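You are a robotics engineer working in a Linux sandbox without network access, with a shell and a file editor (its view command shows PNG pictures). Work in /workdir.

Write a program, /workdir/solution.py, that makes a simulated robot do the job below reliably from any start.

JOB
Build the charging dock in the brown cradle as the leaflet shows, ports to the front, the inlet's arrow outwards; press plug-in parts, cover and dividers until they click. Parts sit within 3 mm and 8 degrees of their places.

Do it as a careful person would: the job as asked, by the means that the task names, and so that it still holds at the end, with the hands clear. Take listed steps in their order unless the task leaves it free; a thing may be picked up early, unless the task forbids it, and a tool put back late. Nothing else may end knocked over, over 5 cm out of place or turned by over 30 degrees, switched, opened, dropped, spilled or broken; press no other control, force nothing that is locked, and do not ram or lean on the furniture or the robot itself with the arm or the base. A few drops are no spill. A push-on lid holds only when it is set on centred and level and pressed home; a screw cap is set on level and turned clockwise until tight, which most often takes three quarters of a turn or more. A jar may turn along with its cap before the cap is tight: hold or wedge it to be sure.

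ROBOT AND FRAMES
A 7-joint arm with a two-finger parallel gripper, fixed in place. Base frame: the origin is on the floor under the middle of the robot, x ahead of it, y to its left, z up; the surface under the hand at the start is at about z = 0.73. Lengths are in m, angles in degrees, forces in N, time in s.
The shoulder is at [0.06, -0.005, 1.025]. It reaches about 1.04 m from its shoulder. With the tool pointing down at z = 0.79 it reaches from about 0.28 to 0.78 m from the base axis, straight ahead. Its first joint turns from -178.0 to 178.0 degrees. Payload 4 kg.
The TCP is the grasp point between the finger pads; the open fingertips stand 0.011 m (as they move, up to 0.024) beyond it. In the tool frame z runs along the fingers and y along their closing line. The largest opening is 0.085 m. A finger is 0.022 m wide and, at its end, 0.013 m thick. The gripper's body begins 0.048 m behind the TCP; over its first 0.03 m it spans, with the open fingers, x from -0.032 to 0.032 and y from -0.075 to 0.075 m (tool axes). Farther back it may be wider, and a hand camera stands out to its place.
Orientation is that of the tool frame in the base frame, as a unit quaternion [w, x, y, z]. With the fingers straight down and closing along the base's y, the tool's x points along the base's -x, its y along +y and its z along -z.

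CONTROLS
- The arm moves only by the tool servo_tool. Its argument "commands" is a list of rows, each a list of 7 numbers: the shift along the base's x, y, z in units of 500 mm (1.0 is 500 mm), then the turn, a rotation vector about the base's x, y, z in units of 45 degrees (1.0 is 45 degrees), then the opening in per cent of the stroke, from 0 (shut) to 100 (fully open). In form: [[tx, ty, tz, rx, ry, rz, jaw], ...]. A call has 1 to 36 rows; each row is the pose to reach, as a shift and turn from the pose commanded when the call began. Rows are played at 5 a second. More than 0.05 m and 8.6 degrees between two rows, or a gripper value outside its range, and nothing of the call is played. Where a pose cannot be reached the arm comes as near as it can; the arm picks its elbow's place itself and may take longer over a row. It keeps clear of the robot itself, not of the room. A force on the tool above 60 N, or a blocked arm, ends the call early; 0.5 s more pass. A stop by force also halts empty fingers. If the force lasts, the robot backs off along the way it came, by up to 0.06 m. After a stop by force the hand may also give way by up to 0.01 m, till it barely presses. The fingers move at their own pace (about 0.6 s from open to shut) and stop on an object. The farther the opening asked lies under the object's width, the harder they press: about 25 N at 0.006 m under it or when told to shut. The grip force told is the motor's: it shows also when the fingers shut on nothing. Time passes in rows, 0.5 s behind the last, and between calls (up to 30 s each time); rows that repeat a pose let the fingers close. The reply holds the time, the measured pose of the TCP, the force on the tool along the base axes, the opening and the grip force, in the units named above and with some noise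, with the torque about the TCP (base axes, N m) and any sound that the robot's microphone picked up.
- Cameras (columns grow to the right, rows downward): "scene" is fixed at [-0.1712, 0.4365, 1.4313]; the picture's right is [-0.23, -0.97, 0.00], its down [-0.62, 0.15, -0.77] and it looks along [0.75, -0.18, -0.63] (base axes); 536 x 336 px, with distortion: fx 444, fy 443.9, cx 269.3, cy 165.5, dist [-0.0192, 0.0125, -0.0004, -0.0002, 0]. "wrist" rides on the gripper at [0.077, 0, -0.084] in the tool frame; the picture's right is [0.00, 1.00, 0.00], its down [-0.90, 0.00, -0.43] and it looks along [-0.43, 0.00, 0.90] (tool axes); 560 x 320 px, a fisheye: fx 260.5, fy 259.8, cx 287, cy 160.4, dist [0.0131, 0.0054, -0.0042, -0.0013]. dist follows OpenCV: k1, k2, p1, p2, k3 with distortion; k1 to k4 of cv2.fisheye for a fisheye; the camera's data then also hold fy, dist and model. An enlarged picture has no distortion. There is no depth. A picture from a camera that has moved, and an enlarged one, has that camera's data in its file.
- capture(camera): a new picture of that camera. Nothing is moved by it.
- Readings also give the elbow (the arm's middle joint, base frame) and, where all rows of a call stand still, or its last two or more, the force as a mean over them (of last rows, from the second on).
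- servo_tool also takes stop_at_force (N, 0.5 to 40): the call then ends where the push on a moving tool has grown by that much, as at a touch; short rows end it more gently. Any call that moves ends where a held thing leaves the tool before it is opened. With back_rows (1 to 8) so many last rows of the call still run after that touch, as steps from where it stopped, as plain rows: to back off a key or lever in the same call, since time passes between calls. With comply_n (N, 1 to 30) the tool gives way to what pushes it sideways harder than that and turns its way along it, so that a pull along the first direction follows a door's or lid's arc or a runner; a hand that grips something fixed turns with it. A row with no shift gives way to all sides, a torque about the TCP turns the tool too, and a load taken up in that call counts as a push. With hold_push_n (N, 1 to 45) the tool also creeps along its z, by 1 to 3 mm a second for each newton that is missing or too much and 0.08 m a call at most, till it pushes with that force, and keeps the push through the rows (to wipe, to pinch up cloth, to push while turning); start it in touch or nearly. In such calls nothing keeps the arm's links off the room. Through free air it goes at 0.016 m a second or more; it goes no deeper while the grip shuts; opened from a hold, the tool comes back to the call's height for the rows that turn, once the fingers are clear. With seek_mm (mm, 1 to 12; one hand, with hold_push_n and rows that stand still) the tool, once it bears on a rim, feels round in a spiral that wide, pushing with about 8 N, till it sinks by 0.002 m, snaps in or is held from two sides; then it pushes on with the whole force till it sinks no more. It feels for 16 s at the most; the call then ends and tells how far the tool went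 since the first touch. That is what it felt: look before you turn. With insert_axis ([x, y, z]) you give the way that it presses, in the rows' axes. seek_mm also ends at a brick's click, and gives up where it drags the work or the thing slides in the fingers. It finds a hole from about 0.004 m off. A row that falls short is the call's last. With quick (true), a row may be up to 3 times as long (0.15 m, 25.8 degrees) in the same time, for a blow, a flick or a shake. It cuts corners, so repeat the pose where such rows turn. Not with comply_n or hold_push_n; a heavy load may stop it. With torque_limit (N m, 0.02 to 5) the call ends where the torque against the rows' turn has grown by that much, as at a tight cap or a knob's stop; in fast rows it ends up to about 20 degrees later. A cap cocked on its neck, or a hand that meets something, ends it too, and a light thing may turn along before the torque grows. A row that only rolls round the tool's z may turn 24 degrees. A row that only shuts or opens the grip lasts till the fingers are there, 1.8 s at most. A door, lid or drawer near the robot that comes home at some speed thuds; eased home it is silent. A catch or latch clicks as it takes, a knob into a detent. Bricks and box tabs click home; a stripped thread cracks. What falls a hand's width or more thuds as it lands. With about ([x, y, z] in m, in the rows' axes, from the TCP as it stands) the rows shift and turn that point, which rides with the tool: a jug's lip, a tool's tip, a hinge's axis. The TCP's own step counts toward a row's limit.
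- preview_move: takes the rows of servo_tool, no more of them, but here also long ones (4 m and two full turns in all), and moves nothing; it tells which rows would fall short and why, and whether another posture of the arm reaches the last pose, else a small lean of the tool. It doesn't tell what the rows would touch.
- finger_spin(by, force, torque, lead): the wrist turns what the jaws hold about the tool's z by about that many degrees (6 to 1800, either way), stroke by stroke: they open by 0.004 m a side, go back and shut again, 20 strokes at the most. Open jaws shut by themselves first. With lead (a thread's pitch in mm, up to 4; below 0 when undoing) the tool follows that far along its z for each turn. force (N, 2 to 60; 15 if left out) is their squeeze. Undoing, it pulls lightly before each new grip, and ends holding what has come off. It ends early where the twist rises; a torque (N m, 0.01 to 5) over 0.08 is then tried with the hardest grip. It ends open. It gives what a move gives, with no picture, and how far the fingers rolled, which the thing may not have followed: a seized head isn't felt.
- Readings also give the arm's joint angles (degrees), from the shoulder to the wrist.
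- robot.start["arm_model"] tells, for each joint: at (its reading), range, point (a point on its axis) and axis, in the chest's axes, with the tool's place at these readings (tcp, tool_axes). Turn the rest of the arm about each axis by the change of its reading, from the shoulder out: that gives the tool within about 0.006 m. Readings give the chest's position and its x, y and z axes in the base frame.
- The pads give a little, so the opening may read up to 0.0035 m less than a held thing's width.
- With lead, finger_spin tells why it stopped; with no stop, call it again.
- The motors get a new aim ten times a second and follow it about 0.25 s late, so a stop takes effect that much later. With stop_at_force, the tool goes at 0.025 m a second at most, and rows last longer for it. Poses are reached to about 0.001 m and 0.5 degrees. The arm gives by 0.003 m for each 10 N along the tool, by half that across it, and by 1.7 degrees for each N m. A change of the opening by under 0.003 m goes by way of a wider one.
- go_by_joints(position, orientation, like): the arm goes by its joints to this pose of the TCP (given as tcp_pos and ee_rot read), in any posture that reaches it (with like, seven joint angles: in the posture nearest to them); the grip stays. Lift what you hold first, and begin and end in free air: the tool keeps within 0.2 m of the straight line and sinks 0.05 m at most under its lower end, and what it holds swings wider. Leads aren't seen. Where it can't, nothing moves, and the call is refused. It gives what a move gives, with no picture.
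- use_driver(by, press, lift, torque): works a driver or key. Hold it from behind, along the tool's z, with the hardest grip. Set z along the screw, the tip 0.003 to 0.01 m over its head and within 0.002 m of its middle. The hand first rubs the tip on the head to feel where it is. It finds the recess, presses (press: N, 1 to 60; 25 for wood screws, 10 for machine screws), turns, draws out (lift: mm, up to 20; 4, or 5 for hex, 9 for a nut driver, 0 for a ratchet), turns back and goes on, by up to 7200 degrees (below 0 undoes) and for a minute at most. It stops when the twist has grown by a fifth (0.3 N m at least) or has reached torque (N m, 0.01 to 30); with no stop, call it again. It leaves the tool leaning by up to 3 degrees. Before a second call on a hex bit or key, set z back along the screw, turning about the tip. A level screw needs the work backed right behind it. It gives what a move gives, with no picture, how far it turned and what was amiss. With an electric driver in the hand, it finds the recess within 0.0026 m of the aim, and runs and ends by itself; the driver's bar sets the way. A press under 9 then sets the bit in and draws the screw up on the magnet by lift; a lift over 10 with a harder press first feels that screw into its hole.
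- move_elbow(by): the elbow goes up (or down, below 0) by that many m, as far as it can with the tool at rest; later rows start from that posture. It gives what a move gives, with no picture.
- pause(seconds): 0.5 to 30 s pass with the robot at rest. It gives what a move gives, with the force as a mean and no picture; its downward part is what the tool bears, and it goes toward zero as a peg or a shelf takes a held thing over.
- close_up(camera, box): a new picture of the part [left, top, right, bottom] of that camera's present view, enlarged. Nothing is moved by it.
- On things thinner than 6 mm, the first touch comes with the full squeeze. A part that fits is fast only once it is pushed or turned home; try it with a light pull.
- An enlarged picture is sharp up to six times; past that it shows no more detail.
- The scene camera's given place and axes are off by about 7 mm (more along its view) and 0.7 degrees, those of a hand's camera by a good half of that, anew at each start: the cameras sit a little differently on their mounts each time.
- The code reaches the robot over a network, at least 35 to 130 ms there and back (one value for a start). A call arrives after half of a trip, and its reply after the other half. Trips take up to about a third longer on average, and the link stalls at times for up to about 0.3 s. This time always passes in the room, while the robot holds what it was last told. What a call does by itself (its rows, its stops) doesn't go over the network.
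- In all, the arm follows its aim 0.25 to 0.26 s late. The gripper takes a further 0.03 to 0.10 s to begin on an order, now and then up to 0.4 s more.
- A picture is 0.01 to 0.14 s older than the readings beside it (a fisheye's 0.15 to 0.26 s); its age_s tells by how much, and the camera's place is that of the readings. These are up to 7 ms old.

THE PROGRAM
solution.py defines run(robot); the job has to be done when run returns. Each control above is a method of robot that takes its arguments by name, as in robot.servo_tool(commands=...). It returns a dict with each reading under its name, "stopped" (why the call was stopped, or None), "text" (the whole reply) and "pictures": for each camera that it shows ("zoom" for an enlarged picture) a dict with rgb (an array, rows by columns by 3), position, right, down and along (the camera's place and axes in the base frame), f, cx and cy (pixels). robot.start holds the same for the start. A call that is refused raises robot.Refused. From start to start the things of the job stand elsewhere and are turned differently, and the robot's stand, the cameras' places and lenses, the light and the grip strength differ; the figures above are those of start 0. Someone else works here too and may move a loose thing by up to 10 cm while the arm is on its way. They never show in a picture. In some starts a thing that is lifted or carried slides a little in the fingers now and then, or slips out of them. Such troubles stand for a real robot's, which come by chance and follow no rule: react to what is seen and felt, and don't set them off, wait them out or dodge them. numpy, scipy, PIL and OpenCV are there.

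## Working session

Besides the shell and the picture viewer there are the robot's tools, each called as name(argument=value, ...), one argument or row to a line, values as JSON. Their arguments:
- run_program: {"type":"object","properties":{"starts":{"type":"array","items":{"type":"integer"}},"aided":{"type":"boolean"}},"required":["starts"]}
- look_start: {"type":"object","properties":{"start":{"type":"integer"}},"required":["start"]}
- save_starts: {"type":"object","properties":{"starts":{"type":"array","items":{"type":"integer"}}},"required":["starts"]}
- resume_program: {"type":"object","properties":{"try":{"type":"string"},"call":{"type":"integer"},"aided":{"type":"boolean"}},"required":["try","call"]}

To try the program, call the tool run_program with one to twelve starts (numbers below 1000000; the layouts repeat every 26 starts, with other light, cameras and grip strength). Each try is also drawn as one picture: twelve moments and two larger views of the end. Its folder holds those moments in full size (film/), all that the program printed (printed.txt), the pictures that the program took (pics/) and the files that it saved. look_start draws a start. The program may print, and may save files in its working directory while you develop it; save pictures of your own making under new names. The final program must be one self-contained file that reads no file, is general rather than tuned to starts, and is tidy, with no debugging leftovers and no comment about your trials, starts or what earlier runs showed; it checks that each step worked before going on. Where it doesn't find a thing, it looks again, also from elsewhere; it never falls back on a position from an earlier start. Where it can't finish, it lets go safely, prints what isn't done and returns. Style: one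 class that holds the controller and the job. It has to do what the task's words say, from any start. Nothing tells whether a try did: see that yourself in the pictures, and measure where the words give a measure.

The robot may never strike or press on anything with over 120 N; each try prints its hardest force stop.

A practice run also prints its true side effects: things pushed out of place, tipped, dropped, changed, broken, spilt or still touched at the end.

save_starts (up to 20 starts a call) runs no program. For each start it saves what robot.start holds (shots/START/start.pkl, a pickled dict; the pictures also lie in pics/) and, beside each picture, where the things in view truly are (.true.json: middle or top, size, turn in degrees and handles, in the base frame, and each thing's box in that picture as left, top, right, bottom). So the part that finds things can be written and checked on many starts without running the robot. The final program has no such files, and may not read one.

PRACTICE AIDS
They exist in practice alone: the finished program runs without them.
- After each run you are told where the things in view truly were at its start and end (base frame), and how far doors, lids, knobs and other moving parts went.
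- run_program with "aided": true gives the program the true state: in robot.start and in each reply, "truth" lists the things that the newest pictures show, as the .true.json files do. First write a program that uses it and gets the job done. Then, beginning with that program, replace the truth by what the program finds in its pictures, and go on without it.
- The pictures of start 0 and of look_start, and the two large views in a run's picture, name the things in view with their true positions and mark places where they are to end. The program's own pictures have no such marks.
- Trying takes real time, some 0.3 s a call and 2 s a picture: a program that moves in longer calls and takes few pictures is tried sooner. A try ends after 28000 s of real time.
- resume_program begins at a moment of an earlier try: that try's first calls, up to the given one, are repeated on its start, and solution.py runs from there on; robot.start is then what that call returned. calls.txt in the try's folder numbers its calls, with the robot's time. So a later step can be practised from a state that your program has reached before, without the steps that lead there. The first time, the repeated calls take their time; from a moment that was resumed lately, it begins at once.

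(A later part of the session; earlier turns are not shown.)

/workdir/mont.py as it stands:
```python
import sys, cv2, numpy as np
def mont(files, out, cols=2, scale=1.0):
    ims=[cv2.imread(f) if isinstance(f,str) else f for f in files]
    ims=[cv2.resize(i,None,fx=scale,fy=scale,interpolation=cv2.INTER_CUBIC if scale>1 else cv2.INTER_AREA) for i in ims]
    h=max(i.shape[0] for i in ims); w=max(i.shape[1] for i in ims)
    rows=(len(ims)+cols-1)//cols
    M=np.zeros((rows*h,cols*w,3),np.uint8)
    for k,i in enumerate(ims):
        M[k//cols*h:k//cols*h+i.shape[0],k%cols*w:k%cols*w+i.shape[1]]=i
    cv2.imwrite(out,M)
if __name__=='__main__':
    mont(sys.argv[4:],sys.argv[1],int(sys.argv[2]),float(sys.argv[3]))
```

```bash
cd /workdir; cat explib.py; cat dims.py; cat lay.py; cat ortho.py
```

```text
import numpy as np, cv2, pickle, time
from scipy.spatial.transform import Rotation as Rot
CAM_P=np.array([0.077,0,-0.084])
CAM_R=np.array([[0,1,0],[-0.9019,0,-0.4319],[-0.4319,0,0.9019]]).T
def q2R(q): return Rot.from_quat([q[1],q[2],q[3],q[0]]).as_matrix()
def R2q(R):
    q=Rot.from_matrix(R).as_quat(); return [q[3],q[0],q[1],q[2]]
def rz(a): return Rot.from_euler('z',a,degrees=True).as_matrix()
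def ry(a): return Rot.from_euler('y',a,degrees=True).as_matrix()
def rx(a): return Rot.from_euler('x',a,degrees=True).as_matrix()
def down(psi,pitch=0):
    # pitch>0: fingers point forward (away from the camera side)
    return rz(psi)@ry(-pitch)@np.diag([-1.,1,-1])
class X:
    def __init__(s,robot):
        s.r=robot; s.last=robot.start; s.p=np.array(robot.start['tcp_pos']); s.R=q2R(robot.start['ee_rot']); s.jaw=100; s.log=[]
        s.w=robot.start['pictures'].get('wrist') if 'pictures' in robot.start else None
    def took(s,r):
        s.last=r
        if r.get('stopped'):
            print('STOP',r['stopped']); s.p=np.array(r['tcp_pos']); s.R=q2R(r['ee_rot'])
        return r
    def move(s,p=None,R=None,jaw=None,step=0.04,hold=1,long=False,**kw):
        p=s.p if p is None else np.array(p,float); R=s.R if R is None else R
        if jaw is not None: s.jaw=jaw
        d=p-s.p; rv=Rot.from_matrix(R@s.R.T).as_rotvec()
        if long: rv=rv-rv/np.linalg.norm(rv)*2*np.pi
        n=max(1,int(np.ceil(max(np.linalg.norm(d)/step,np.degrees(np.linalg.norm(rv))/8))))
        k=int(np.ceil(n/30)); m=int(np.ceil(n/k))
        for j in range(k):
            rows=[list(d/k*(i+1)/m/0.5)+list(np.degrees(rv)/k*(i+1)/m/45)+[s.jaw] for i in range(m)]
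            if j==k-1: rows+=[rows[-1]]*hold
            r=s.r.servo_tool(commands=[[float(v) for v in x] for x in rows],**kw)
            s.p=s.p+d/k; s.R=Rot.from_rotvec(rv/k).as_matrix()@s.R
            s.took(r)
            if r.get('stopped'): break
        e=np.array(r['tcp_pos'])-p; a=np.degrees(Rot.from_matrix(q2R(r['ee_rot'])@R.T).as_rotvec())
        print('move',p.round(4),'err',(e*1000).round(1),a.round(2),'j',r['joint angles'],'F',r['ft_force'],'w',r['width'],r['gripper_force'],'t',r['t'])
        return r
    def go(s,p,R):
        r=s.r.go_by_joints(position=[float(v) for v in p],orientation=[float(v) for v in R2q(R)])
        s.p=np.array(p,float); s.R=R; s.took(r)
        e=np.array(r['tcp_pos'])-p; a=np.degrees(Rot.from_matrix(q2R(r['ee_rot'])@R.T).as_rotvec())
        print('go',np.round(p,4),'err',(e*1000).round(1),a.round(2),'j',r['joint angles'],'t',r['t'])
    def zoom(s,name,pt,size):
        w=s.w; Rt=q2R(s.last['ee_rot']); c=np.array(s.last['tcp_pos'])+Rt@CAM_P; Rc=Rt@CAM_R
        v=Rc.T@(np.array(pt)-c); dist=np.linalg.norm(v); th=np.arctan2(np.hypot(v[0],v[1]),v[2]); rr=max(np.hypot(v[0],v[1]),1e-9)
        u=w['cx']+w['f']*th*v[0]/rr; vv=w['cy']+w['fy']*th*v[1]/rr; h=w['f']*size/2/dist
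        box=[max(0,u-h),max(0,vv-h),min(560,u+h),min(320,vv+h)]
        r=s.r.close_up(camera='wrist',box=[float(b) for b in box]); p=r['pictures']['zoom']
        cv2.imwrite(name+'.png',p['rgb'][:,:,::-1])
        s.log.append(dict(name=name,pic=p,tcp=s.last['tcp_pos'],q=s.last['ee_rot'],box=box,truth=r.get('truth')))
        return p
    def szoom(s,name,pt,size):
        w=s.r.start['pictures']['scene']; Rc=np.array([w['right'],w['down'],w['along']]).T
        v=Rc.T@(np.array(pt)-w['position']); u=w['cx']+w['f']*v[0]/v[2]; vv=w['cy']+w['f']*v[1]/v[2]; h=w['f']*size/2/v[2]
        box=[max(0,u-h*1.6),max(0,vv-h),min(536,u+h*1.6),min(336,vv+h)]
        r=s.r.close_up(camera='scene',box=[float(b) for b in box]); p=r['pictures']['zoom']
        cv2.imwrite(name+'.png',p['rgb'][:,:,::-1])
        s.log.append(dict(name=name,pic=p,tcp=s.last['tcp_pos'],q=s.last['ee_rot'],box=box,scene=True))
    def view(s,pt,psi,el,dist,off=0):
        # camera looks at pt with heading psi, el degrees from vertical; pt lies off degrees above the picture's middle
        R=down(psi,el-25.59+off)
        d=rz(psi)@np.array([np.sin(np.radians(el)),0,-np.cos(np.radians(el))])
        return np.array(pt)-d*dist-R@CAM_P,R
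    def save(s): pickle.dump(s.log,open('log.pkl','wb'))
SH=np.array([0.06,0,1.0247]); L1,L2,L3=0.4208,0.3143,0.3095
LIM=np.array([[-175,175],[-126,126],[-175,175],[2,145],[-175,175],[-117,117],[-175,175.]])
def ik(p,R,sw=0):
    W=np.array(p)-L3*R[:,2]-SH; d=np.linalg.norm(W)
    c=(d*d-L1*L1-L2*L2)/(2*L1*L2)
    if abs(c)>1: return None
    j4=np.degrees(np.arccos(c)); az=np.degrees(np.arctan2(W[1],W[0]))
    j2=np.degrees(np.arccos(W[2]/d)-np.arccos((L1*L1+d*d-L2*L2)/(2*L1*d)))
    U=Rot.from_rotvec(W/d*np.radians(sw)).as_matrix()@rz(az)@ry(j2)
    j1=np.degrees(np.arctan2(U[1,2],U[0,2])); j2=np.degrees(np.arccos(U[2,2])); j3=-np.degrees(np.arctan2(U[2,1],-U[2,0]))
    V=(U@ry(j4)).T@R@rz(180)
    j5=-np.degrees(np.arctan2(V[1,2],V[0,2])); j6=np.degrees(np.arccos(np.clip(V[2,2],-1,1))); j7=-np.degrees(np.arctan2(V[2,1],-V[2,0]))
    return np.array([j1,j2,j3,j4,j5,j6,j7])
def best(p,R):
    out=None
    for sw in (0,12,-12,25,-25,40,-40):
        q=ik(p,R,sw)
        if q is None: return None
        m=np.minimum(q-LIM[:,0],LIM[:,1]-q); m[3]-=8
        if m.min()<3: continue
        c=abs(sw)*0.3+np.maximum(0,15-m).sum()
        if out is None or c<out[0]: out=(c,q)
    return None if out is None else out[1]
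def go(s,p,R):
    q=best(p,R)
    if q is None: print('no ik',p); return False
    try: r=s.r.go_by_joints(position=[float(v) for v in p],orientation=[float(v) for v in R2q(R)],like=[float(v) for v in q])
    except s.r.Refused as e: print('refused',e); return False
    s.p=np.array(p,float); s.R=R; s.took(r)
    e=np.array(r['tcp_pos'])-p; a=np.degrees(Rot.from_matrix(q2R(r['ee_rot'])@R.T).as_rotvec())
    print('go',np.round(p,4),'err',(e*1000).round(1),a.round(2),'j',r['joint angles'],'dq',(r['joint angles']-q).round(0),'t',r['t'])
    return True
X.go=go
def look(s,pt,psi,el,dist,offs=(0,-10,-20,10,20,-25)):
    for off in offs:
        p,R=s.view(pt,psi,el,dist,off)
        if p[2]>0.73+0.07 and best(p,R) is not None: return s.go(p,R)
    print('cannot look',pt,psi,el,dist); return False
X.look=look
import pickle,sys,json
for f in ('10_geom','20_shapes','30_edges'): exec(open(f'src/{f}.py').read())
from scipy.optimize import least_squares
W=flat(403,423,730,-45)
def camT(p):
    return pose(p["position"]*1000-[0,0,1.5],Rotation.from_matrix(np.array([p['right'],p['down'],p['along']]).T).as_matrix())
def hand_boxes(w=85):
    tip=24.2-57.15+np.sqrt(57.15**2-(w/2-6.2)**2)
    return np.vstack([box((0,s*(w/2+7),tip-20),(24,16,42)) for s in(-1,1)]+[box((0,s*50,-45),(40,56,50)) for s in(-1,1)]+[box((0,0,-90),(76,90,84))])
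CAM=pose((77,0,-85.6),np.array([[0,1,0],[-0.9019,0,-0.4319],[-0.4319,0,0.9019]]).T)
LOG={}
for run in ('005','008'):
    for l in pickle.load(open(f'runs/{run}_start0/log.pkl','rb')):
        p=l['pic']; v=make_view(p['rgb'],inverse(W)@camT(p),p['f'],p['cx'],p['cy'],placed(grown(hand_boxes(),3),inverse(CAM))); v.nominal=v.camera.copy(); v.rgb=p['rgb']; v.box=l['box']
        LOG[run[2]+l['name']]=v
def draw(v,items):
    im=v.rgb[:,:,::-1].copy(); s=4
    for sh,T in items:
        o=outline(sh,T,v)
        for p in o.pixels: cv2.circle(im,tuple(int(round(c*16)) for c in p),16,(0,255,255),-1,cv2.LINE_AA,4)
    return im
def fixed_make(counts):
    def mk(spacing,*pieces):
        rows=[]; es=list(itertools.chain(*(p[1] for p in pieces)))
        if not counts:
            for a,b,*_ in es:
                L=np.linalg.norm(b-a); counts.append(max(1,int(round(min(L/spacing,4*np.sqrt(L/spacing))))))
        for (a,b,f,s,r),c in zip(es,counts):
            t=(np.arange(c)+1)[:,None]/(c+1); rows.append(np.hstack([a+(b-a)*t,np.tile(np.r_[unit(b-a),f,s,r],(c,1))]))
        rows=np.vstack(rows); boxes=np.vstack([p[0] for p in pieces]); hull=corners(boxes).reshape(-1,3)
        return Record(points=rows[:, :3], along=rows[:, 3:6], faces=rows[:, 6:12].reshape(-1, 2, 3), radius=rows[:, 12],boxes=boxes,middle=(hull.min(0)+hull.max(0))/2)
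    return mk
def solve(objs,mount,free_mount,reaches=(4,3,2,1.5,1,0.7,0.6,0.5)):
    # obj: Record(fn,par dict,free list,T list, views list per T, dof)
    for o in objs: o.counts=[]; o.mk=fixed_make(o.counts); o.par0=dict(o.par)
    for reach in reaches:
        for v in LOG.values(): v.camera=v.nominal@mount
        n=6+sum(len(o.free)+6*len(o.T) for o in objs); Js=[];ms=[];ss=[]; k=6; pri=np.zeros(n); pri[:6]=1/100 if free_mount else 1e9; g0=np.zeros(n)
        for o in objs:
            sh=o.fn(o.mk,Record(**o.par)); dP=[]
            for i,f in enumerate(o.free):
                q=dict(o.par); q[f]+=0.01; dP.append((o.fn(o.mk,Record(**q)).points-sh.points)/0.01); pri[k+i]=(1/2**2 if reach<2.5 else 1e3); g0[k+i]=-(o.par[f]-o.par0[f])*pri[k+i]
            k0=k; k+=len(o.free)
            for T,vs,lev in zip(o.T,o.views,o.level):
                pri[k:k+6]=[.01,.01,1e8,1e8,1e8,.01] if lev else 0.01
                for name in vs:
                    v=LOG[name]; s=match_edges(sh,T,v,getattr(o,'screens',NO_BOXES),reach)
                    if s is None: continue
                    J=np.zeros((len(s.miss),n)); J[:,k:k+6]=twist_rows(s,T[:3,3])
                    C=-twist_rows(s,v.camera[:3,3]); J[:,:3]=C[:,:3]@v.camera[:3,:3]; J[:,3:6]=C[:,3:]@v.camera[:3,:3]
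                    for i,d in enumerate(dP): J[:,k0+i]=((d[s.index]@T[:3,:3].T)*s.pull).sum(1)
                    Js.append(J); ss.append(s); s.name=name
                k+=6
        x=np.zeros(n)
        for slack in (3,1.5,1,1):
            H=np.diag(pri); g=g0.copy()
            for J,s in zip(Js,ss):
                w=robust_weights(s,s.miss-J@x,reach*slack); H+=J.T@(J*w[:,None]); g+=J.T@(w*s.miss)
            x=np.linalg.solve(H,g)
        mount=mount@pose(x[:3],rotation(x[3:6])); k=6; sd=np.sqrt(np.diag(np.linalg.inv(H)))
        for o in objs:
            o.sd={}
            for f in o.free: o.par[f]+=x[k]; o.sd[f]=sd[k]; k+=1
            for i,T in enumerate(o.T): o.T[i]=pose(T[:3,3]+x[k:k+3],rotation(x[k+3:k+6])@T[:3,:3]); k+=6
    for v in LOG.values(): v.camera=v.nominal@mount
    print('mount',mount[:3,3].round(2),rotation_vector(mount[:3,:3]).round(3),sd[:6].round(2))
    for o in objs:
        o.shape=o.fn(o.mk,Record(**o.par))
        print(o.fn.__name__,{f:round(float(o.par[f]),2) if o.sd[f]<0.25 else '%.1f?'%o.par[f] for f in o.free})
        for T,vs in zip(o.T,o.views): print('    ',T[:3,3].round(2),round(yaw_of(T),2),round(tilt_of(T),1),[round(float(support(o.shape,T,[LOG[n]])),2) for n in vs])
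    return mount
def obj(fn,par,fixed,*inst):
    return Record(fn=fn,par=par,free=[k for k in par if k not in fixed],T=[i[0] for i in inst],views=[i[1].split() for i in inst],level=[len(i)<3 for i in inst])
def cradle(mk,p): return mk(4,block(0,0,p.L,p.W,0,p.H,p.r,'top'),rim(0,0,p.iL,p.iW,p.iz),rim(0,p.ly,p.lL,p.lW,p.H))
def tray(mk,p):
    return mk(4,block(0,0,p.L,p.W,0,p.H,0,'top'),rim(-3*p.bp,p.by,p.aL,p.aW,p.H),rim(-p.bp,p.by,p.fL,p.fW,p.H),rim(-3.5*p.fp+p.fx,p.fy,p.uL,p.uW,p.H),
       *[rim(i*p.fp+p.fx,p.fy,p.sL,p.sW,p.H) for i in(-2.5,-1.5)],*[rim(i*p.fp+p.fx,p.fy,p.pL,p.pW,p.H) for i in(-.5,.5,1.5,2.5,3.5)])
if __name__=='__main__':
    for k in ('5cradle','5case','5case_l','5blue0','8fix7','8fix8','8leafr','5tray0'):
        v=LOG[k]; print(k,np.round(v.box,1),v.f,v.middle)
    c=obj(cradle,dict(L=222,W=90,H=16,r=0.3,iL=189,iW=59,iz=14.5,ly=-39,lL=50,lW=9),['r'],(flat(204,101),'5cradle 5cradle_l 5cradle_r 5cradle2 5cradle2_l 5cradle2_r 5leaf 8fix4 8fix5 8fix6 8fix8'))
    t=obj(tray,dict(L=347,W=111,H=14,bp=47,by=24,aL=20,aW=25.4,fL=11.6,fW=31.4,fp=41.1,fx=0,fy=-33,uL=17.2,uW=4,sL=19.4,sW=15.4,pL=13.4,pW=3.6),[],(flat(94,-24),'5tray0 5tray0b 5tray2 5wall 5case 5case2 8fix4 8fix5 8fix6 8fix7 8fix8'))
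    m=solve([c,t],np.eye(4),True)
    pickle.dump(m,open('tmp/mount.pkl','wb'))
import json,glob,numpy as np,pickle
for s in range(20):
    t=json.load(open(f'/workdir/shots/{s}/pics/000_scene.true.json'))['things']
    w=json.load(open(f'/workdir/shots/{s}/pics/000_wrist.true.json'))['things']
    d={(x['name'],tuple(x['centre'])):x for x in t+w}
    wall=[x for x in d.values() if x['name']=='insulating wall'][0]
    a=np.radians(wall['yaw']); R=np.array([[np.cos(a),-np.sin(a)],[np.sin(a),np.cos(a)]]); o=np.array(wall['centre'][:2])
    st=pickle.load(open(f'shots/{s}/start.pkl','rb'))
    print('start',s,len(d),'wall',wall['centre'],wall['yaw'],'robot at',(R.T@(np.array([.06,0])-o)).round(3),'shoulder z',st['chest position'], 'tcp',st['tcp_pos'],st['ee_rot'])
    out=[]
    for x in d.values():
        p=R.T@(np.array(x['centre'][:2])-o)*1000
        r=np.hypot(x['centre'][0]-.06,x['centre'][1])
        if x['name']=='insulating wall': continue
        out.append('%s(%d,%d,%d y%d t%d r%.2f)'%(x['name'].replace(' port module','').replace('dock ','').replace('teal ','').replace('main ','').replace('mains ','').replace('small ','').replace(' carrier','').replace('heat ',''),p[0],p[1],round(x['centre'][2]*1000-730),(x['yaw']-wall['yaw']+180)%360-180,x['tilt'],r))
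    print('   ',' '.join(out))
import pickle,sys,numpy as np,cv2
from explib import *
def pose(p,R=np.eye(3)):
    T=np.eye(4); T[:3,:3]=R; T[:3,3]=p; return T
def camT(p,x=np.zeros(6)):
    R=Rot.from_matrix(np.array([p['right'],p['down'],p['along']]).T).as_matrix()
    return pose(p['position']*1000,R)@pose(x[:3],Rot.from_rotvec(np.radians(x[3:6])).as_matrix())
def ortho(p,T,xr,yr,z,s,x=np.zeros(6),tick=10,grid=True):
    xs=np.arange(xr[0],xr[1],1/s); ys=np.arange(yr[1],yr[0],-1/s); X_,Y_=np.meshgrid(xs,ys)
    Q=np.stack([X_,Y_,0*X_+z,0*X_+1],-1)@(np.linalg.inv(camT(p,x))@T).T
    im=cv2.remap(p['rgb'][:,:,::-1].copy(),(Q[...,0]/Q[...,2]*p['f']+p['cx']).astype('f4'),(Q[...,1]/Q[...,2]*p['f']+p['cy']).astype('f4'),cv2.INTER_CUBIC)
    if grid:
      for a in range(int(np.ceil(xr[0]/tick))*tick,int(xr[1]),tick):
        u=int((a-xr[0])*s); cv2.putText(im,str(a),(u-8,12),0,0.35,(0,255,255))
        for b in range(int(np.ceil(yr[0]/tick))*tick,int(yr[1]),tick):
            v=int((yr[1]-b)*s); cv2.circle(im,(u,v),1,(0,0,255),-1); cv2.putText(im,str(b),(0,v+4),0,0.35,(0,255,255))
    return im
def load(run): return {l['name']:l for l in pickle.load(open(run+'/log.pkl','rb'))}
```

View /workdir/start0/pics/000_scene.png

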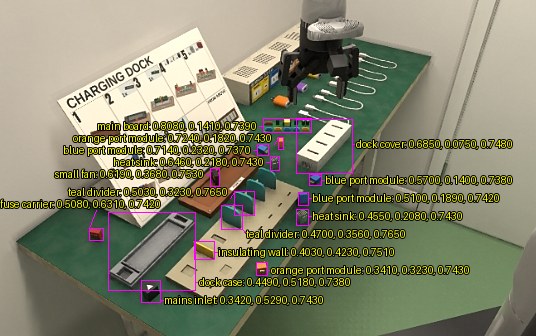

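```bash
cd /workdir; ls runs/005_start0 runs/008_start0 runs/007_start0 tmp; python3 lay.py; cat e1.py; cat t1.py
```

```text
runs/005_start0:
blue0.png
blue1.png
blueb.png
board.png
board2.png
calls.txt
case.png
case2.png
case2_l.png
case2_r.png
case_l.png
case_r.png
cover.png
cover1.png
cradle.png
cradle2.png
cradle2_l.png
cradle2_r.png
cradle_l.png
cradle_r.png
div.png
fan.png
film
film.png
fuse.png
inlet.png
leaf.png
leaf3.png
leaf4.png
leaf5.png
leaf6.png
leaf7.png
log.pkl
or0.png
or1.png
pics
printed.txt
sink0.png
solution.py
tray0.png
tray0b.png
tray2.png
wall.png

runs/007_start0:
calls.txt
film
film.png
front100.png
front20.png
log.pkl
pics
printed.txt
side.png
side0.png
solution.py
tip0.png
tip10.png
tip100.png
tip20.png
tip35.png
tip70.png

runs/008_start0:
blue2.png
blue3.png
blue4.png
board.png
board2.png
board3.png
board_a.png
board_b.png
calls.txt
cover1.png
cover2.png
fan1.png
fan2.png
film
film.png
fix4.png
fix5.png
fix6.png
fix7.png
fix8.png
fuse2.png
inlet2.png
leafr.png
log.pkl
or2.png
or3.png
or4.png
pics
printed.txt
sink2.png
sink3.png
sink4.png
solution.py

tmp:
a.png
b.png
c.png
mount.pkl
start 0 16 wall [0.403, 0.423, 0.751] -45.0 robot at [ 0.057 -0.542] shoulder z [0.0001, 0.0002, 1.0247] tcp [0.5153, 0.1726, 1.0015] [0.0, 0.0, 1.0, 0.0]
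    case(-34,99,8 y0 t0 r0.65) board(485,86,9 y-59 t0 r0.76) inlet(-118,31,13 y-98 t0 r0.60) fan(191,113,23 y-35 t0 r0.67) fuse(-72,221,12 y-73 t0 r0.77) sink(316,26,13 y-37 t0 r0.63) sink(188,-115,13 y-21 t0 r0.45) blue(241,-89,12 y136 t23 r0.49) orange(26,-114,13 y-49 t1 r0.43) blue(318,-82,8 y79 t90 r0.53) blue(354,84,7 y-175 t78 r0.69) orange(397,56,13 y34 t1 r0.69) cover(445,-46,18 y178 t0 r0.63) divider(94,0,35 y0 t0 r0.54) divider(141,0,35 y0 t0 r0.55)
start 1 16 wall [0.706, 0.092, 0.751] -135.0 robot at [ 0.522 -0.392] shoulder z [0.0001, 0.0001, 1.0247] tcp [0.3617, 0.2853, 1.0112] [0.0, 0.0, 1.0, 0.0]
    case(-24,100,8 y-4 t0 r0.73) board(475,96,9 y91 t0 r0.49) inlet(-137,-1,13 y-120 t0 r0.77) fan(152,-115,15 y-95 t0 r0.46) fuse(-91,-13,12 y-32 t0 r0.72) sink(-110,-76,13 y148 t0 r0.71) sink(240,-104,13 y121 t0 r0.40) blue(-45,9,22 y177 t16 r0.70) orange(183,109,21 y-150 t1 r0.61) blue(-58,258,8 y-114 t90 r0.87) blue(-89,24,13 y56 t12 r0.74) orange(-55,-120,13 y120 t1 r0.64) cover(444,-35,18 y0 t0 r0.36) divider(94,0,35 y0 t0 r0.58) divider(141,0,35 y0 t0 r0.55)
start 2 16 wall [0.403, 0.423, 0.751] -45.0 robot at [ 0.057 -0.542] shoulder z [0.0001, 0.0, 1.0248] tcp [0.5101, 0.0149, 1.0678] [0.001, 0.001, 1.0, 0.0]
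    case(-41,107,8 y-4 t0 r0.66) board(485,135,9 y84 t0 r0.80) inlet(-116,19,13 y-134 t0 r0.59) fan(-111,-70,15 y-57 t0 r0.50) fuse(156,120,21 y90 t1 r0.67) sink(-147,-28,13 y-148 t0 r0.55) sink(197,-106,13 y-46 t0 r0.46) blue(33,-49,21 y-180 t4 r0.49) orange(101,-122,13 y155 t1 r0.42) blue(312,-32,8 y107 t90 r0.57) blue(162,90,15 y-148 t78 r0.64) orange(306,-109,13 y-120 t1 r0.50) cover(440,-43,18 y152 t0 r0.63) divider(94,0,35 y0 t0 r0.54) divider(141,0,35 y0 t0 r0.55)
start 3 16 wall [0.403, 0.352, 0.751] -45.0 robot at [ 0.006 -0.491] shoulder z [0.0003, -0.0001, 1.0248] tcp [0.4595, -0.0133, 1.0264] [0.0, 0.0, 1.0, 0.0]
    case(-54,103,8 y3 t0 r0.60) board(466,69,9 y-39 t0 r0.73) inlet(-125,-10,13 y169 t0 r0.50) fan(-29,268,15 y166 t0 r0.76) fuse(142,116,20 y-23 t0 r0.62) sink(108,-117,13 y108 t0 r0.39) sink(-102,-111,13 y137 t0 r0.40) blue(204,-102,7 y141 t78 r0.44) orange(30,-109,13 y170 t1 r0.38) blue(-117,45,8 y157 t90 r0.55) blue(-22,41,8 y88 t90 r0.53) orange(288,-74,9 y62 t90 r0.50) cover(444,-59,18 y-173 t0 r0.62) divider(94,0,35 y0 t0 r0.50) divider(141,0,35 y0 t0 r0.51)
start 4 16 wall [0.332, 0.493, 0.751] -45.0 robot at [ 0.156 -0.541] shoulder z [0.0, -0.0001, 1.0249] tcp [0.1363, 0.4521, 1.0387] [0.0, 0.0, 1.0, 0.001]
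    case(-37,96,8 y-4 t0 r0.67) board(482,150,9 y117 t0 r0.76) inlet(-55,210,13 y-84 t0 r0.78) fan(53,-98,15 y-91 t0 r0.45) fuse(-19,-101,12 y7 t0 r0.47) sink(-89,-111,13 y123 t0 r0.49) sink(-123,-26,13 y-52 t0 r0.59) blue(252,108,16 y172 t90 r0.66) orange(116,-91,13 y-58 t1 r0.45) blue(149,82,21 y71 t1 r0.62) blue(282,-76,9 y-76 t59 r0.48) orange(341,-99,13 y-70 t1 r0.48) cover(421,-2,18 y-154 t0 r0.60) divider(94,0,35 y0 t0 r0.55) divider(140,0,35 y0 t0 r0.54)
start 5 16 wall [0.262, 0.494, 0.751] -45.0 robot at [ 0.206 -0.492] shoulder z [-0.0, 0.0, 1.0249] tcp [0.5406, 0.055, 0.9757] [0.0, 0.0, 1.0, 0.0]
    case(-32,100,8 y2 t0 r0.64) board(446,43,9 y-9 t0 r0.59) inlet(-5,46,13 y-90 t0 r0.58) fan(347,-1,15 y156 t0 r0.51) fuse(-21,-118,12 y-24 t0 r0.44) sink(39,-117,13 y-86 t0 r0.41) sink(-50,157,13 y80 t0 r0.70) blue(125,82,16 y-132 t90 r0.58) orange(89,-107,13 y65 t1 r0.40) blue(169,-103,8 y143 t90 r0.39) blue(234,-94,8 y123 t90 r0.40) orange(380,128,13 y170 t1 r0.64) cover(383,-84,18 y175 t0 r0.44) divider(94,0,35 y0 t0 r0.50) divider(140,0,35 y0 t0 r0.50)
start 6 16 wall [0.191, 0.635, 0.751] -45.0 robot at [ 0.356 -0.542] shoulder z [0.0003, 0.0, 1.0248] tcp [-0.0848, 0.3662, 1.0442] [0.0, 0.0, 1.0, 0.0]
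    case(-43,102,8 y-2 t0 r0.76) board(466,70,9 y25 t0 r0.62) inlet(-67,202,13 y172 t0 r0.86) fan(159,-102,15 y153 t0 r0.48) fuse(-113,14,12 y-13 t0 r0.73) sink(-52,-123,13 y-15 t0 r0.59) sink(301,42,13 y118 t0 r0.59) blue(-118,-52,8 y34 t90 r0.68) orange(424,-86,8 y-75 t90 r0.46) blue(380,-100,7 y104 t78 r0.44) blue(354,48,8 y140 t90 r0.59) orange(367,114,13 y100 t1 r0.66) cover(379,-27,18 y0 t0 r0.51) divider(94,0,35 y0 t0 r0.60) divider(141,0,35 y0 t0 r0.58)
start 7 16 wall [0.114, 0.527, 0.751] 1.0 robot at [-0.063 -0.526] shoulder z [-0.0002, -0.0002, 1.0248] tcp [0.3446, 0.3744, 1.0257] [0.0, 0.0, 1.0, 0.0]
    case(-9,108,8 y1 t0 r0.64) board(507,142,9 y80 t0 r0.88) inlet(-57,202,13 y60 t0 r0.73) fan(181,93,23 y-42 t0 r0.67) fuse(-115,14,12 y145 t0 r0.54) sink(7,-115,13 y128 t0 r0.42) sink(98,101,7 y10 t90 r0.65) blue(-105,-47,7 y69 t78 r0.48) orange(-56,49,13 y150 t1 r0.58) blue(335,-54,8 y154 t90 r0.62) blue(467,-68,8 y94 t90 r0.70) orange(416,80,13 y77 t1 r0.77) cover(403,-12,18 y-2 t0 r0.69) divider(94,0,35 y0 t0 r0.55) divider(141,0,35 y0 t0 r0.56)
start 8 16 wall [0.474, 0.281, 0.751] -45.0 robot at [-0.094 -0.491] shoulder z [-0.0001, 0.0001, 1.0248] tcp [0.2529, 0.384, 1.0081] [0.0, 0.0, 1.0, 0.0]
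    case(-33,101,8 y2 t0 r0.60) board(462,113,9 y176 t0 r0.82) inlet(-132,0,13 y144 t0 r0.49) fan(220,94,23 y80 t0 r0.67) fuse(113,-92,12 y29 t0 r0.45) sink(77,-110,13 y17 t0 r0.42) sink(155,-103,13 y11 t0 r0.46) blue(57,52,8 y178 t90 r0.56) orange(408,33,13 y6 t0 r0.73) blue(-46,-100,8 y173 t90 r0.39) blue(-42,53,9 y129 t90 r0.55) orange(297,-17,13 y-18 t0 r0.61) cover(440,-31,18 y-4 t0 r0.70) divider(93,0,35 y0 t0 r0.53) divider(140,0,35 y0 t0 r0.55)
start 9 16 wall [0.416, 0.409, 0.751] -45.0 robot at [ 0.037 -0.541] shoulder z [-0.0001, 0.0, 1.0249] tcp [0.4586, 0.0298, 1.0261] [0.0, 0.0, 1.0, 0.0]
    case(-54,99,8 y-1 t0 r0.65) board(495,68,9 y-91 t0 r0.76) inlet(-46,0,23 y0 t0 r0.55) fan(168,91,23 y54 t0 r0.65) fuse(-56,161,12 y-42 t0 r0.71) sink(118,-111,13 y29 t0 r0.44) sink(-123,15,13 y-13 t0 r0.58) blue(331,54,7 y-42 t78 r0.66) orange(215,102,21 y-97 t1 r0.67) blue(260,98,15 y-32 t78 r0.68) blue(-140,-81,7 y-36 t78 r0.49) orange(395,85,13 y-122 t1 r0.72) cover(432,-53,18 y-8 t0 r0.63) divider(94,0,35 y0 t0 r0.54) divider(141,1,35 y0 t0 r0.55)
start 10 16 wall [0.332, 0.493, 0.751] -45.0 robot at [ 0.156 -0.541] shoulder z [-0.0002, 0.0002, 1.0248] tcp [0.4836, 0.128, 1.0685] [0.001, 0.001, 1.0, 0.001]
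    case(-34,102,8 y1 t0 r0.67) board(429,82,9 y-58 t0 r0.68) inlet(-46,239,13 y-142 t0 r0.81) fan(273,-118,15 y-96 t0 r0.44) fuse(-110,-8,12 y88 t0 r0.60) sink(149,-119,13 y-110 t0 r0.42) sink(91,-113,13 y-51 t0 r0.43) blue(243,106,15 y-87 t78 r0.65) orange(215,106,15 y-106 t80 r0.65) blue(-106,-99,8 y29 t90 r0.51) blue(18,-94,8 y174 t90 r0.47) orange(260,44,8 y-100 t90 r0.59) cover(417,-48,18 y9 t0 r0.56) divider(94,0,35 y0 t0 r0.55) divider(140,0,35 y0 t0 r0.54)
start 11 16 wall [0.191, 0.635, 0.751] -45.0 robot at [ 0.356 -0.542] shoulder z [-0.0001, 0.0, 1.025] tcp [-0.0286, 0.4856, 1.0099] [0.0, 0.0, 1.0, 0.0]
    case(-50,98,8 y9 t0 r0.76) board(480,161,9 y-57 t0 r0.71) inlet(-114,-18,13 y-177 t0 r0.70) fan(94,-104,15 y118 t0 r0.51) fuse(120,117,16 y-87 t63 r0.70) sink(219,113,21 y-43 t0 r0.67) sink(-102,-58,13 y-140 t0 r0.67) blue(198,-102,8 y179 t90 r0.47) orange(155,-115,13 y8 t1 r0.47) blue(137,100,15 y-56 t78 r0.68) blue(342,-81,7 y-123 t78 r0.46) orange(-9,-105,13 y-85 t1 r0.57) cover(403,-16,18 y-7 t0 r0.53) divider(94,0,35 y0 t0 r0.60) divider(141,0,35 y0 t0 r0.58)
start 12 16 wall [0.474, 0.281, 0.751] -45.0 robot at [-0.094 -0.491] shoulder z [0.0, -0.0001, 1.0248] tcp [0.2924, 0.3551, 1.05] [0.0, 0.0, 1.0, 0.0]
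    case(-33,101,8 y2 t0 r0.60) board(469,45,9 y-1 t0 r0.78) inlet(137,44,13 y-89 t0 r0.58) fan(-9,48,15 y86 t0 r0.55) fuse(239,84,20 y-29 t0 r0.67) sink(-72,-95,13 y55 t0 r0.40) sink(-35,156,13 y24 t0 r0.65) blue(137,-111,7 y-30 t78 r0.44) orange(173,43,9 y0 t43 r0.60) blue(279,-108,7 y40 t78 r0.54) blue(39,-97,7 y9 t78 r0.42) orange(293,10,13 y-109 t1 r0.63) cover(399,-55,18 y3 t0 r0.66) divider(93,0,35 y0 t0 r0.53) divider(140,0,35 y0 t0 r0.55)
start 13 16 wall [0.12, 0.635, 0.751] -45.0 robot at [ 0.407 -0.491] shoulder z [0.0, -0.0001, 1.0246] tcp [0.302, 0.3465, 1.0074] [0.0, 0.0, 1.0, 0.0]
    case(-31,96,8 y1 t0 r0.73) board(432,161,9 y90 t0 r0.65) inlet(-113,7,13 y82 t0 r0.72) fan(84,106,15 y176 t0 r0.68) fuse(188,83,20 y96 t0 r0.62) sink(299,-106,13 y-32 t0 r0.40) sink(320,47,13 y106 t0 r0.55) blue(-3,-99,8 y171 t90 r0.57) orange(217,118,21 y-102 t1 r0.64) blue(318,-18,7 y129 t78 r0.48) blue(358,86,7 y77 t78 r0.58) orange(405,15,13 y75 t1 r0.51) cover(446,-66,18 y-171 t0 r0.43) divider(94,0,35 y0 t0 r0.58) divider(141,0,35 y0 t0 r0.56)
start 14 16 wall [0.332, 0.423, 0.751] -45.0 robot at [ 0.107 -0.491] shoulder z [0.0001, -0.0, 1.0249] tcp [0.1465, 0.4359, 1.0598] [0.0, 0.0, 1.0, 0.0]
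    case(-22,110,8 y1 t0 r0.62) board(417,70,9 y-157 t0 r0.64) inlet(-149,-4,13 y78 t0 r0.55) fan(-110,35,15 y171 t0 r0.57) fuse(37,-106,5 y2 t90 r0.39) sink(-108,-101,13 y93 t0 r0.45) sink(158,98,21 y171 t0 r0.59) blue(335,-80,7 y113 t78 r0.47) blue(234,-105,7 y64 t78 r0.41) blue(-7,45,9 y-3 t52 r0.55) orange(545,-56,13 y-74 t1 r0.62) cover(418,-22,18 y0 t0 r0.56) divider(94,0,35 y0 t0 r0.49) divider(141,0,35 y0 t0 r0.49) divider(188,0,35 y0 t0 r0.50)
start 15 16 wall [0.491, 0.275, 0.751] -45.0 robot at [-0.11  -0.499] shoulder z [0.0001, 0.0001, 1.0247] tcp [0.4768, -0.1029, 1.0457] [0.0, 0.0, 1.0, 0.0]
    case(-62,105,8 y2 t0 r0.61) board(398,62,9 y-176 t0 r0.76) inlet(-111,-67,13 y131 t0 r0.43) fan(108,103,23 y-38 t0 r0.64) fuse(-22,-101,12 y175 t0 r0.41) sink(271,-113,13 y129 t0 r0.54) sink(209,97,21 y-11 t0 r0.68) blue(390,-97,7 y-62 t78 r0.64) orange(106,-115,13 y41 t1 r0.44) blue(209,-97,7 y109 t78 r0.51) blue(-146,-10,7 y-116 t78 r0.49) orange(294,-55,13 y148 t1 r0.60) cover(434,-28,18 y-1 t0 r0.72) divider(93,0,35 y0 t0 r0.54) divider(140,0,35 y0 t0 r0.56)
start 16 16 wall [0.474, 0.281, 0.751] -45.0 robot at [-0.094 -0.491] shoulder z [0.0002, 0.0001, 1.0247] tcp [0.4319, 0.158, 1.0495] [0.0, 0.0, 1.0, 0.0]
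    case(-28,87,8 y-174 t0 r0.58) board(452,135,9 y89 t0 r0.83) inlet(-60,170,13 y137 t0 r0.66) fan(-142,12,15 y-24 t0 r0.51) fuse(10,-106,12 y165 t0 r0.40) sink(-103,5,13 y-118 t0 r0.50) sink(210,-117,13 y85 t0 r0.48) blue(161,114,16 y-118 t90 r0.66) orange(60,-99,13 y50 t1 r0.42) blue(361,44,8 y-142 t90 r0.70) blue(-113,-61,7 y-117 t78 r0.43) orange(272,-101,13 y170 t1 r0.54) cover(410,-53,18 y-169 t0 r0.67) divider(93,0,35 y0 t0 r0.53) divider(140,0,35 y0 t0 r0.55)
start 17 16 wall [0.588, 0.204, 0.751] -89.0 robot at [ 0.195 -0.531] shoulder z [0.0002, -0.0, 1.0247] tcp [0.3574, 0.2876, 0.999] [0.0, 0.0, 1.0, 0.0]
    case(-39,104,8 y5 t0 r0.68) board(400,103,9 y-13 t0 r0.67) inlet(-81,223,13 y112 t0 r0.80) fan(323,18,15 y-33 t0 r0.56) fuse(-129,-93,12 y42 t0 r0.54) sink(59,-107,13 y-160 t0 r0.45) sink(-123,1,13 y-166 t0 r0.62) blue(-50,-120,8 y-14 t90 r0.48) orange(190,-124,13 y-123 t1 r0.41) blue(347,-110,7 y-104 t78 r0.45) blue(-120,-43,7 y-168 t78 r0.58) orange(367,36,13 y-98 t1 r0.59) cover(393,-56,18 y-2 t0 r0.51) divider(94,0,35 y0 t0 r0.54) divider(141,0,35 y0 t0 r0.53)
start 18 16 wall [0.171, 0.541, 0.751] -1.0 robot at [-0.102 -0.543] shoulder z [-0.0001, -0.0, 1.0248] tcp [0.2259, 0.3974, 1.0637] [0.0, 0.0, 1.0, 0.0]
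    case(-21,89,8 y5 t0 r0.64) board(511,-11,9 y-103 t0 r0.81) inlet(-120,20,13 y164 t0 r0.56) fan(96,97,15 y-169 t0 r0.67) fuse(206,-109,12 y-82 t0 r0.53) sink(183,100,21 y96 t0 r0.70) sink(69,-126,13 y122 t0 r0.45) blue(278,-114,7 y10 t78 r0.57) orange(453,116,13 y168 t1 r0.86) blue(-104,-57,7 y99 t78 r0.49) blue(19,-124,7 y-54 t78 r0.44) orange(217,86,21 y-160 t1 r0.71) cover(375,-37,18 y116 t0 r0.70) divider(94,-1,35 y0 t0 r0.58) divider(141,-1,35 y0 t0 r0.59)
start 19 16 wall [0.403, 0.423, 0.751] -45.0 robot at [ 0.057 -0.542] shoulder z [0.0001, 0.0002, 1.0248] tcp [0.4424, -0.1251, 1.0722] [0.0, 0.0, 1.0, 0.0]
    case(-28,103,8 y-2 t0 r0.65) board(481,136,9 y-105 t0 r0.80) inlet(-112,-13,13 y-109 t0 r0.55) fan(204,-119,15 y56 t0 r0.45) fuse(-106,-105,12 y-108 t0 r0.47) sink(-113,-65,13 y27 t0 r0.51) sink(-85,160,13 y10 t0 r0.72) blue(337,60,8 y-126 t90 r0.66) orange(134,-123,13 y-10 t1 r0.43) blue(231,40,8 y90 t90 r0.61) blue(289,4,8 y91 t90 r0.59) orange(202,107,15 y-14 t79 r0.67) cover(447,-53,18 y146 t0 r0.63) divider(94,0,35 y0 t0 r0.54) divider(141,0,35 y0 t0 r0.55)
def run(robot):
    x=X(robot); t0=time.time()
    o=np.array([0.403,0.423,0.73]); B=rz(-45)
    P=lambda a,b,c=0: o+B@np.array([a,b,c])/1000
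    r=robot.preview_move(commands=[[0,0,0,0,0,2.5,100],[0.2,0,0,0,0,4,100]]); print({k:v for k,v in r.items() if k!='text'}); print(r['text'])
    r=robot.preview_move(commands=[[0,0,0,0,0,-2.5,100],[0.2,0,0,0,0,-4,100]]); print(r['text'])
    r=robot.preview_move(commands=[[0.5,0,0,0,0,0,100],[1.2,0,0,0,0,0,100]]); print(r['text'])
    def settle():
        for i in range(3):
            r=robot.pause(seconds=0.5); print('     ',((r['tcp_pos']-x.p)*1000).round(1),end='')
        print(time.time()-t0)
    x.move(P(200,-30,150),down(-45),hold=0); settle()
    x.move(P(200,-30,100),down(-45),hold=0); settle()
    x.move(P(200,-30,98),down(-45),hold=0); settle()
    x.move(P(200.5,-30,98),down(-45),hold=0); settle()
    x.move(P(201,-30,98),down(-45),hold=0); settle()
    x.move(P(201,-30.5,98),down(-45),hold=0); settle()
    x.move(P(201,-31,98),down(-45),hold=0); settle()
    x.move(P(400,-31,150),down(-90),hold=0); settle()
    x.move(P(400,-31,100),down(-90),hold=0,step=0.01); settle()
    r=robot.capture(camera='wrist'); print({k:v for k,v in r.items() if k!='pictures'})
    def L(pt,psi,el,dist,*zs):
        if x.look(pt,45+psi,el,dist):
            robot.pause(seconds=0.5)
            for z in zs: x.zoom(*z)
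    L(P(485,86),-60,25,0.2,('board',P(485,86),0.15),('board_a',P(485-20,86+35),0.08),('board_b',P(485+20,86-35),0.08))
    L(P(445,-46,18),-60,60,0.26,('cover1',P(445,-46,18),0.22),('board2',P(485,86),0.15),('or2',P(397,56,13),0.05),('blue2',P(354,84,7),0.05),('sink2',P(316,26,13),0.05),('leafr',P(400,230,100),0.3))
    L(P(445,-46,18),-10,60,0.26,('cover2',P(445,-46,18),0.22),('board3',P(485,86),0.15),('or3',P(397,56,13),0.05),('blue3',P(354,84,7),0.05),('sink3',P(316,26,13),0.05))
    L(P(316,26,13),-90,5,0.22,('sink4',P(316,26,13),0.05),('or4',P(397,56,13),0.05),('blue4',P(354,84,7),0.05),('fix4',P(270,30,13),0.22))
    L(P(191,113,23),-80,50,0.2,('fan1',P(191,113,23),0.06),('fix5',P(191,60,13),0.25))
    L(P(100,20,13),-170,10,0.25,('fix6',P(100,30,13),0.28))
    L(P(-72,221,12),-70,55,0.2,('fuse1',P(-72,221,12),0.05),('leafl',P(20,230,100),0.3))
    L(P(-72,221,12),20,45,0.2,('fuse2',P(-72,221,12),0.05))
    L(P(-118,31,13),60,55,0.2,('inlet2',P(-118,31,13),0.06),('fix7',P(-30,30,13),0.25))
    L(P(191,113,23),70,50,0.2,('fan2',P(191,113,23),0.06),('fix8',P(191,60,13),0.25))
    x.save(); print(time.time()-t0)
from dims import *
from mont import mont
m=pickle.load(open('tmp/mount.pkl','rb'))
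def tr(x,y,yaw,z=0): return inverse(W)@flat(x,y,730+z,yaw)
def case(mk,p):
    return mk(3,block(0,0,p.L,p.W,0,p.h,0.8,'top'),block(0,0,p.uL,p.uW,p.h,p.H,0,'top'),rim(p.bx,0,p.bL,p.bW,p.iz),rim(p.wx,0,p.wL,p.bW,p.iz),rim(p.ix,p.iy,p.iL,p.iW,p.iz),rim(p.fx,0,p.fL,p.fW,p.iz))
def board(mk,p):
    return mk(2,block(0,0,p.L,p.W,0,p.t,0,'top'),*[block(i*p.sp,p.sy,p.sL,p.sW,p.t,p.sH,0.4,'above') for i in range(-2,3)],*[rim(i*p.sp,p.sy,p.hL,p.hW,p.hz) for i in range(-2,3)],
      block(p.fx,p.fy,p.fL,p.fW,p.t,p.fH,0.4,'above'),block(0,p.ty,p.tL,p.tW,p.t,p.tH,1.5,'above'),block(0,p.ty,p.cL,p.cW,p.t,p.cH,0.3,'above'),*[block(s*p.qx,p.qy,p.qL,p.qW,p.t,p.qH,0.5,'above') for s in(-1,1)])
def cover(mk,p): return mk(3,block(0,0,p.L,p.W,0,p.H,0,'above'),*[rim(i*p.p,0,p.sL,p.sW,p.sz) for i in(-1.5,-.5,.5,1.5)])
def blue(mk,p): return mk(1.5,block(0,0,p.L,p.W,p.z0,p.H,p.r),block(0,p.by,p.bL,p.bW,p.b0,p.z0,0.2))
def orange(mk,p): return blue(mk,p)
def fuse(mk,p): return blue(mk,p)
def sink(mk,p): return mk(1.5,block(0,0,p.L,p.W,0,p.h,0.3),*[block((i-2.5)*(p.L-p.t)/5,0,p.t,p.W,p.h,p.H,0,'top') for i in range(6)])
def inlet(mk,p): return mk(1.5,block(0,0,p.L,p.W,0,p.H,0.5),figure([(p.a,0,p.H),(p.b,p.c,p.H),(p.b,-p.c,p.H)]))
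def fan(mk,p): return mk(1.5,block(0,0,p.L,p.W,0,p.H,0.5))
def wall(mk,p): return mk(2,block(0,0,p.L,p.W,9,p.H,0.3,'above'))
def div(mk,p): return mk(2,block(0,0,p.L,p.W,6,p.H-10,0.5,'none'),block(0,0,p.L,p.W-20,6,p.H,0.5,'none'),(NO_BOXES,block(0,0,p.L,p.W,6,p.H-12,0.5)[1][8:]),(NO_BOXES,[e for e in block(0,0,p.L,p.W-24,6,p.H,0.5,'top')[1] if abs(e[0][1]-e[1][1])>5]))
def lying0(x,y,z,yaw,a): return pose(tr(x,y,0,z)[:3,3],turn(2,yaw+45)@turn(0,a))@pose((0,0,-13))
O=[obj(case,dict(L=188,W=58,h=11.5,uL=183.4,uW=53.4,H=17.6,bx=5,bL=131,bW=47,iz=16.6,wx=-65.5,wL=4,ix=-79.3,iy=0,iL=19.6,iW=24.8,fx=83.5,fL=10.8,fW=30.8),[],(tr(449,518,-45),'5case 5case_l 5case_r 5case2 5case2_l 5case2_r')),
obj(board,dict(L=130,W=46,t=1.6,sp=25,sy=-15.5,sL=19,sW=9,sH=9,hL=12.8,hW=3.2,hz=8,fx=-50,fy=13,fL=22,fW=10,fH=9,ty=12,tL=16,tW=19,tH=18,cL=24,cW=14,cH=14,qx=26,qy=13,qL=10,qW=4,qH=13.6),[],(tr(808,141,-104),'5board 5board2 8board 8board_a 8board_b 8board2')),
obj(cover,dict(L=188,W=58,H=36,p=44,sL=5.8,sW=30.8,sz=35),[],(tr(685,75,133),'5cover 5cover1 8cover1 8cover2')),
obj(blue,dict(L=18,W=14,z0=6,H=26,r=0.8,by=0,bL=12,bW=2.4,b0=0),['r','H','by'],(pose(tr(570,140,0,9)[:3,3],turn(2,79)@turn(0,90))@pose((0,0,-13)),'5blue0 5blue1',0),(flat(0,0)@pose(tr(714,232,0,8)[:3,3],turn(2,185)@turn(0,78))@pose((0,0,-13)),'8blue2 8blue3 8blue4',0)),
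obj(orange,dict(L=18,W=14,z0=6,H=26,r=0.8,by=0,bL=12,bW=2.4,b0=0),['r','H','by'],(tr(341,323,-94),'5or0 5or1',0),(tr(724,182,-11),'8or2 8or3 8or4',0)),
obj(fuse,dict(L=22,W=11,z0=6,H=25,r=0.8,by=0,bL=16,bW=3,b0=0),['r','by','b0'],(tr(508,631,-118),'8fuse2 5fuse 5leaf')),
obj(sink,dict(L=18,W=14,h=17,H=27,t=1.2),[],(tr(646,218,-82),'8sink2 8sink4'),(tr(455,208,-66),'5sink0')),
obj(inlet,dict(L=18,W=24,H=26,a=-6,b=4,c=6),[],(tr(342,529,-143),'5inlet 8inlet2 5case2 5case')),
obj(fan,dict(L=10,W=30,H=30),[],(tr(619,368,-80,8),'5fan 8fan1 8fan2 5cradle')),
obj(wall,dict(L=3,W=46,H=33),[],(tr(403,423,-45,5),'5wall 5tray0 5tray0b')),
obj(div,dict(L=5,W=46,H=54),[],(tr(470,356,-45,8),'5div 5tray0 5tray2 8fix6')),
]
solve(O,m,False,(3,2,1.5,1,0.7,0.6,0.5,0.4))
ims=[]
for o,k in ((0,'5case2_l'),(1,'8board_a'),(1,'5board2'),(3,'5blue1'),(3,'8blue2'),(4,'5or1'),(6,'8sink2'),(7,'5inlet')):
    o=O[o]; T=[T for T,vs in zip(o.T,o.views) if k in vs][0]; ims.append(draw(LOG[k],[(o.shape,T)]))
mont(ims,'tmp/a.png',4,0.85)
```

```bash
cd /workdir; R=runs/005_start0; python3 mont.py tmp/a.png 4 0.7 $R/leaf.png $R/leaf3.png $R/leaf4.png $R/leaf5.png $R/leaf6.png $R/leaf7.png $R/board.png $R/case.png $R/cradle.png $R/tray0.png $R/cover.png $R/div.png;  python3 mont.py tmp/b.png 4 0.6 $R/blue0.png $R/blue1.png $R/or1.png $R/fuse.png $R/sink0.png $R/inlet.png $R/fan.png $R/wall.png runs/008_start0/{blue2,or3,sink2,fan1}.png
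```

```text
(no output)
```

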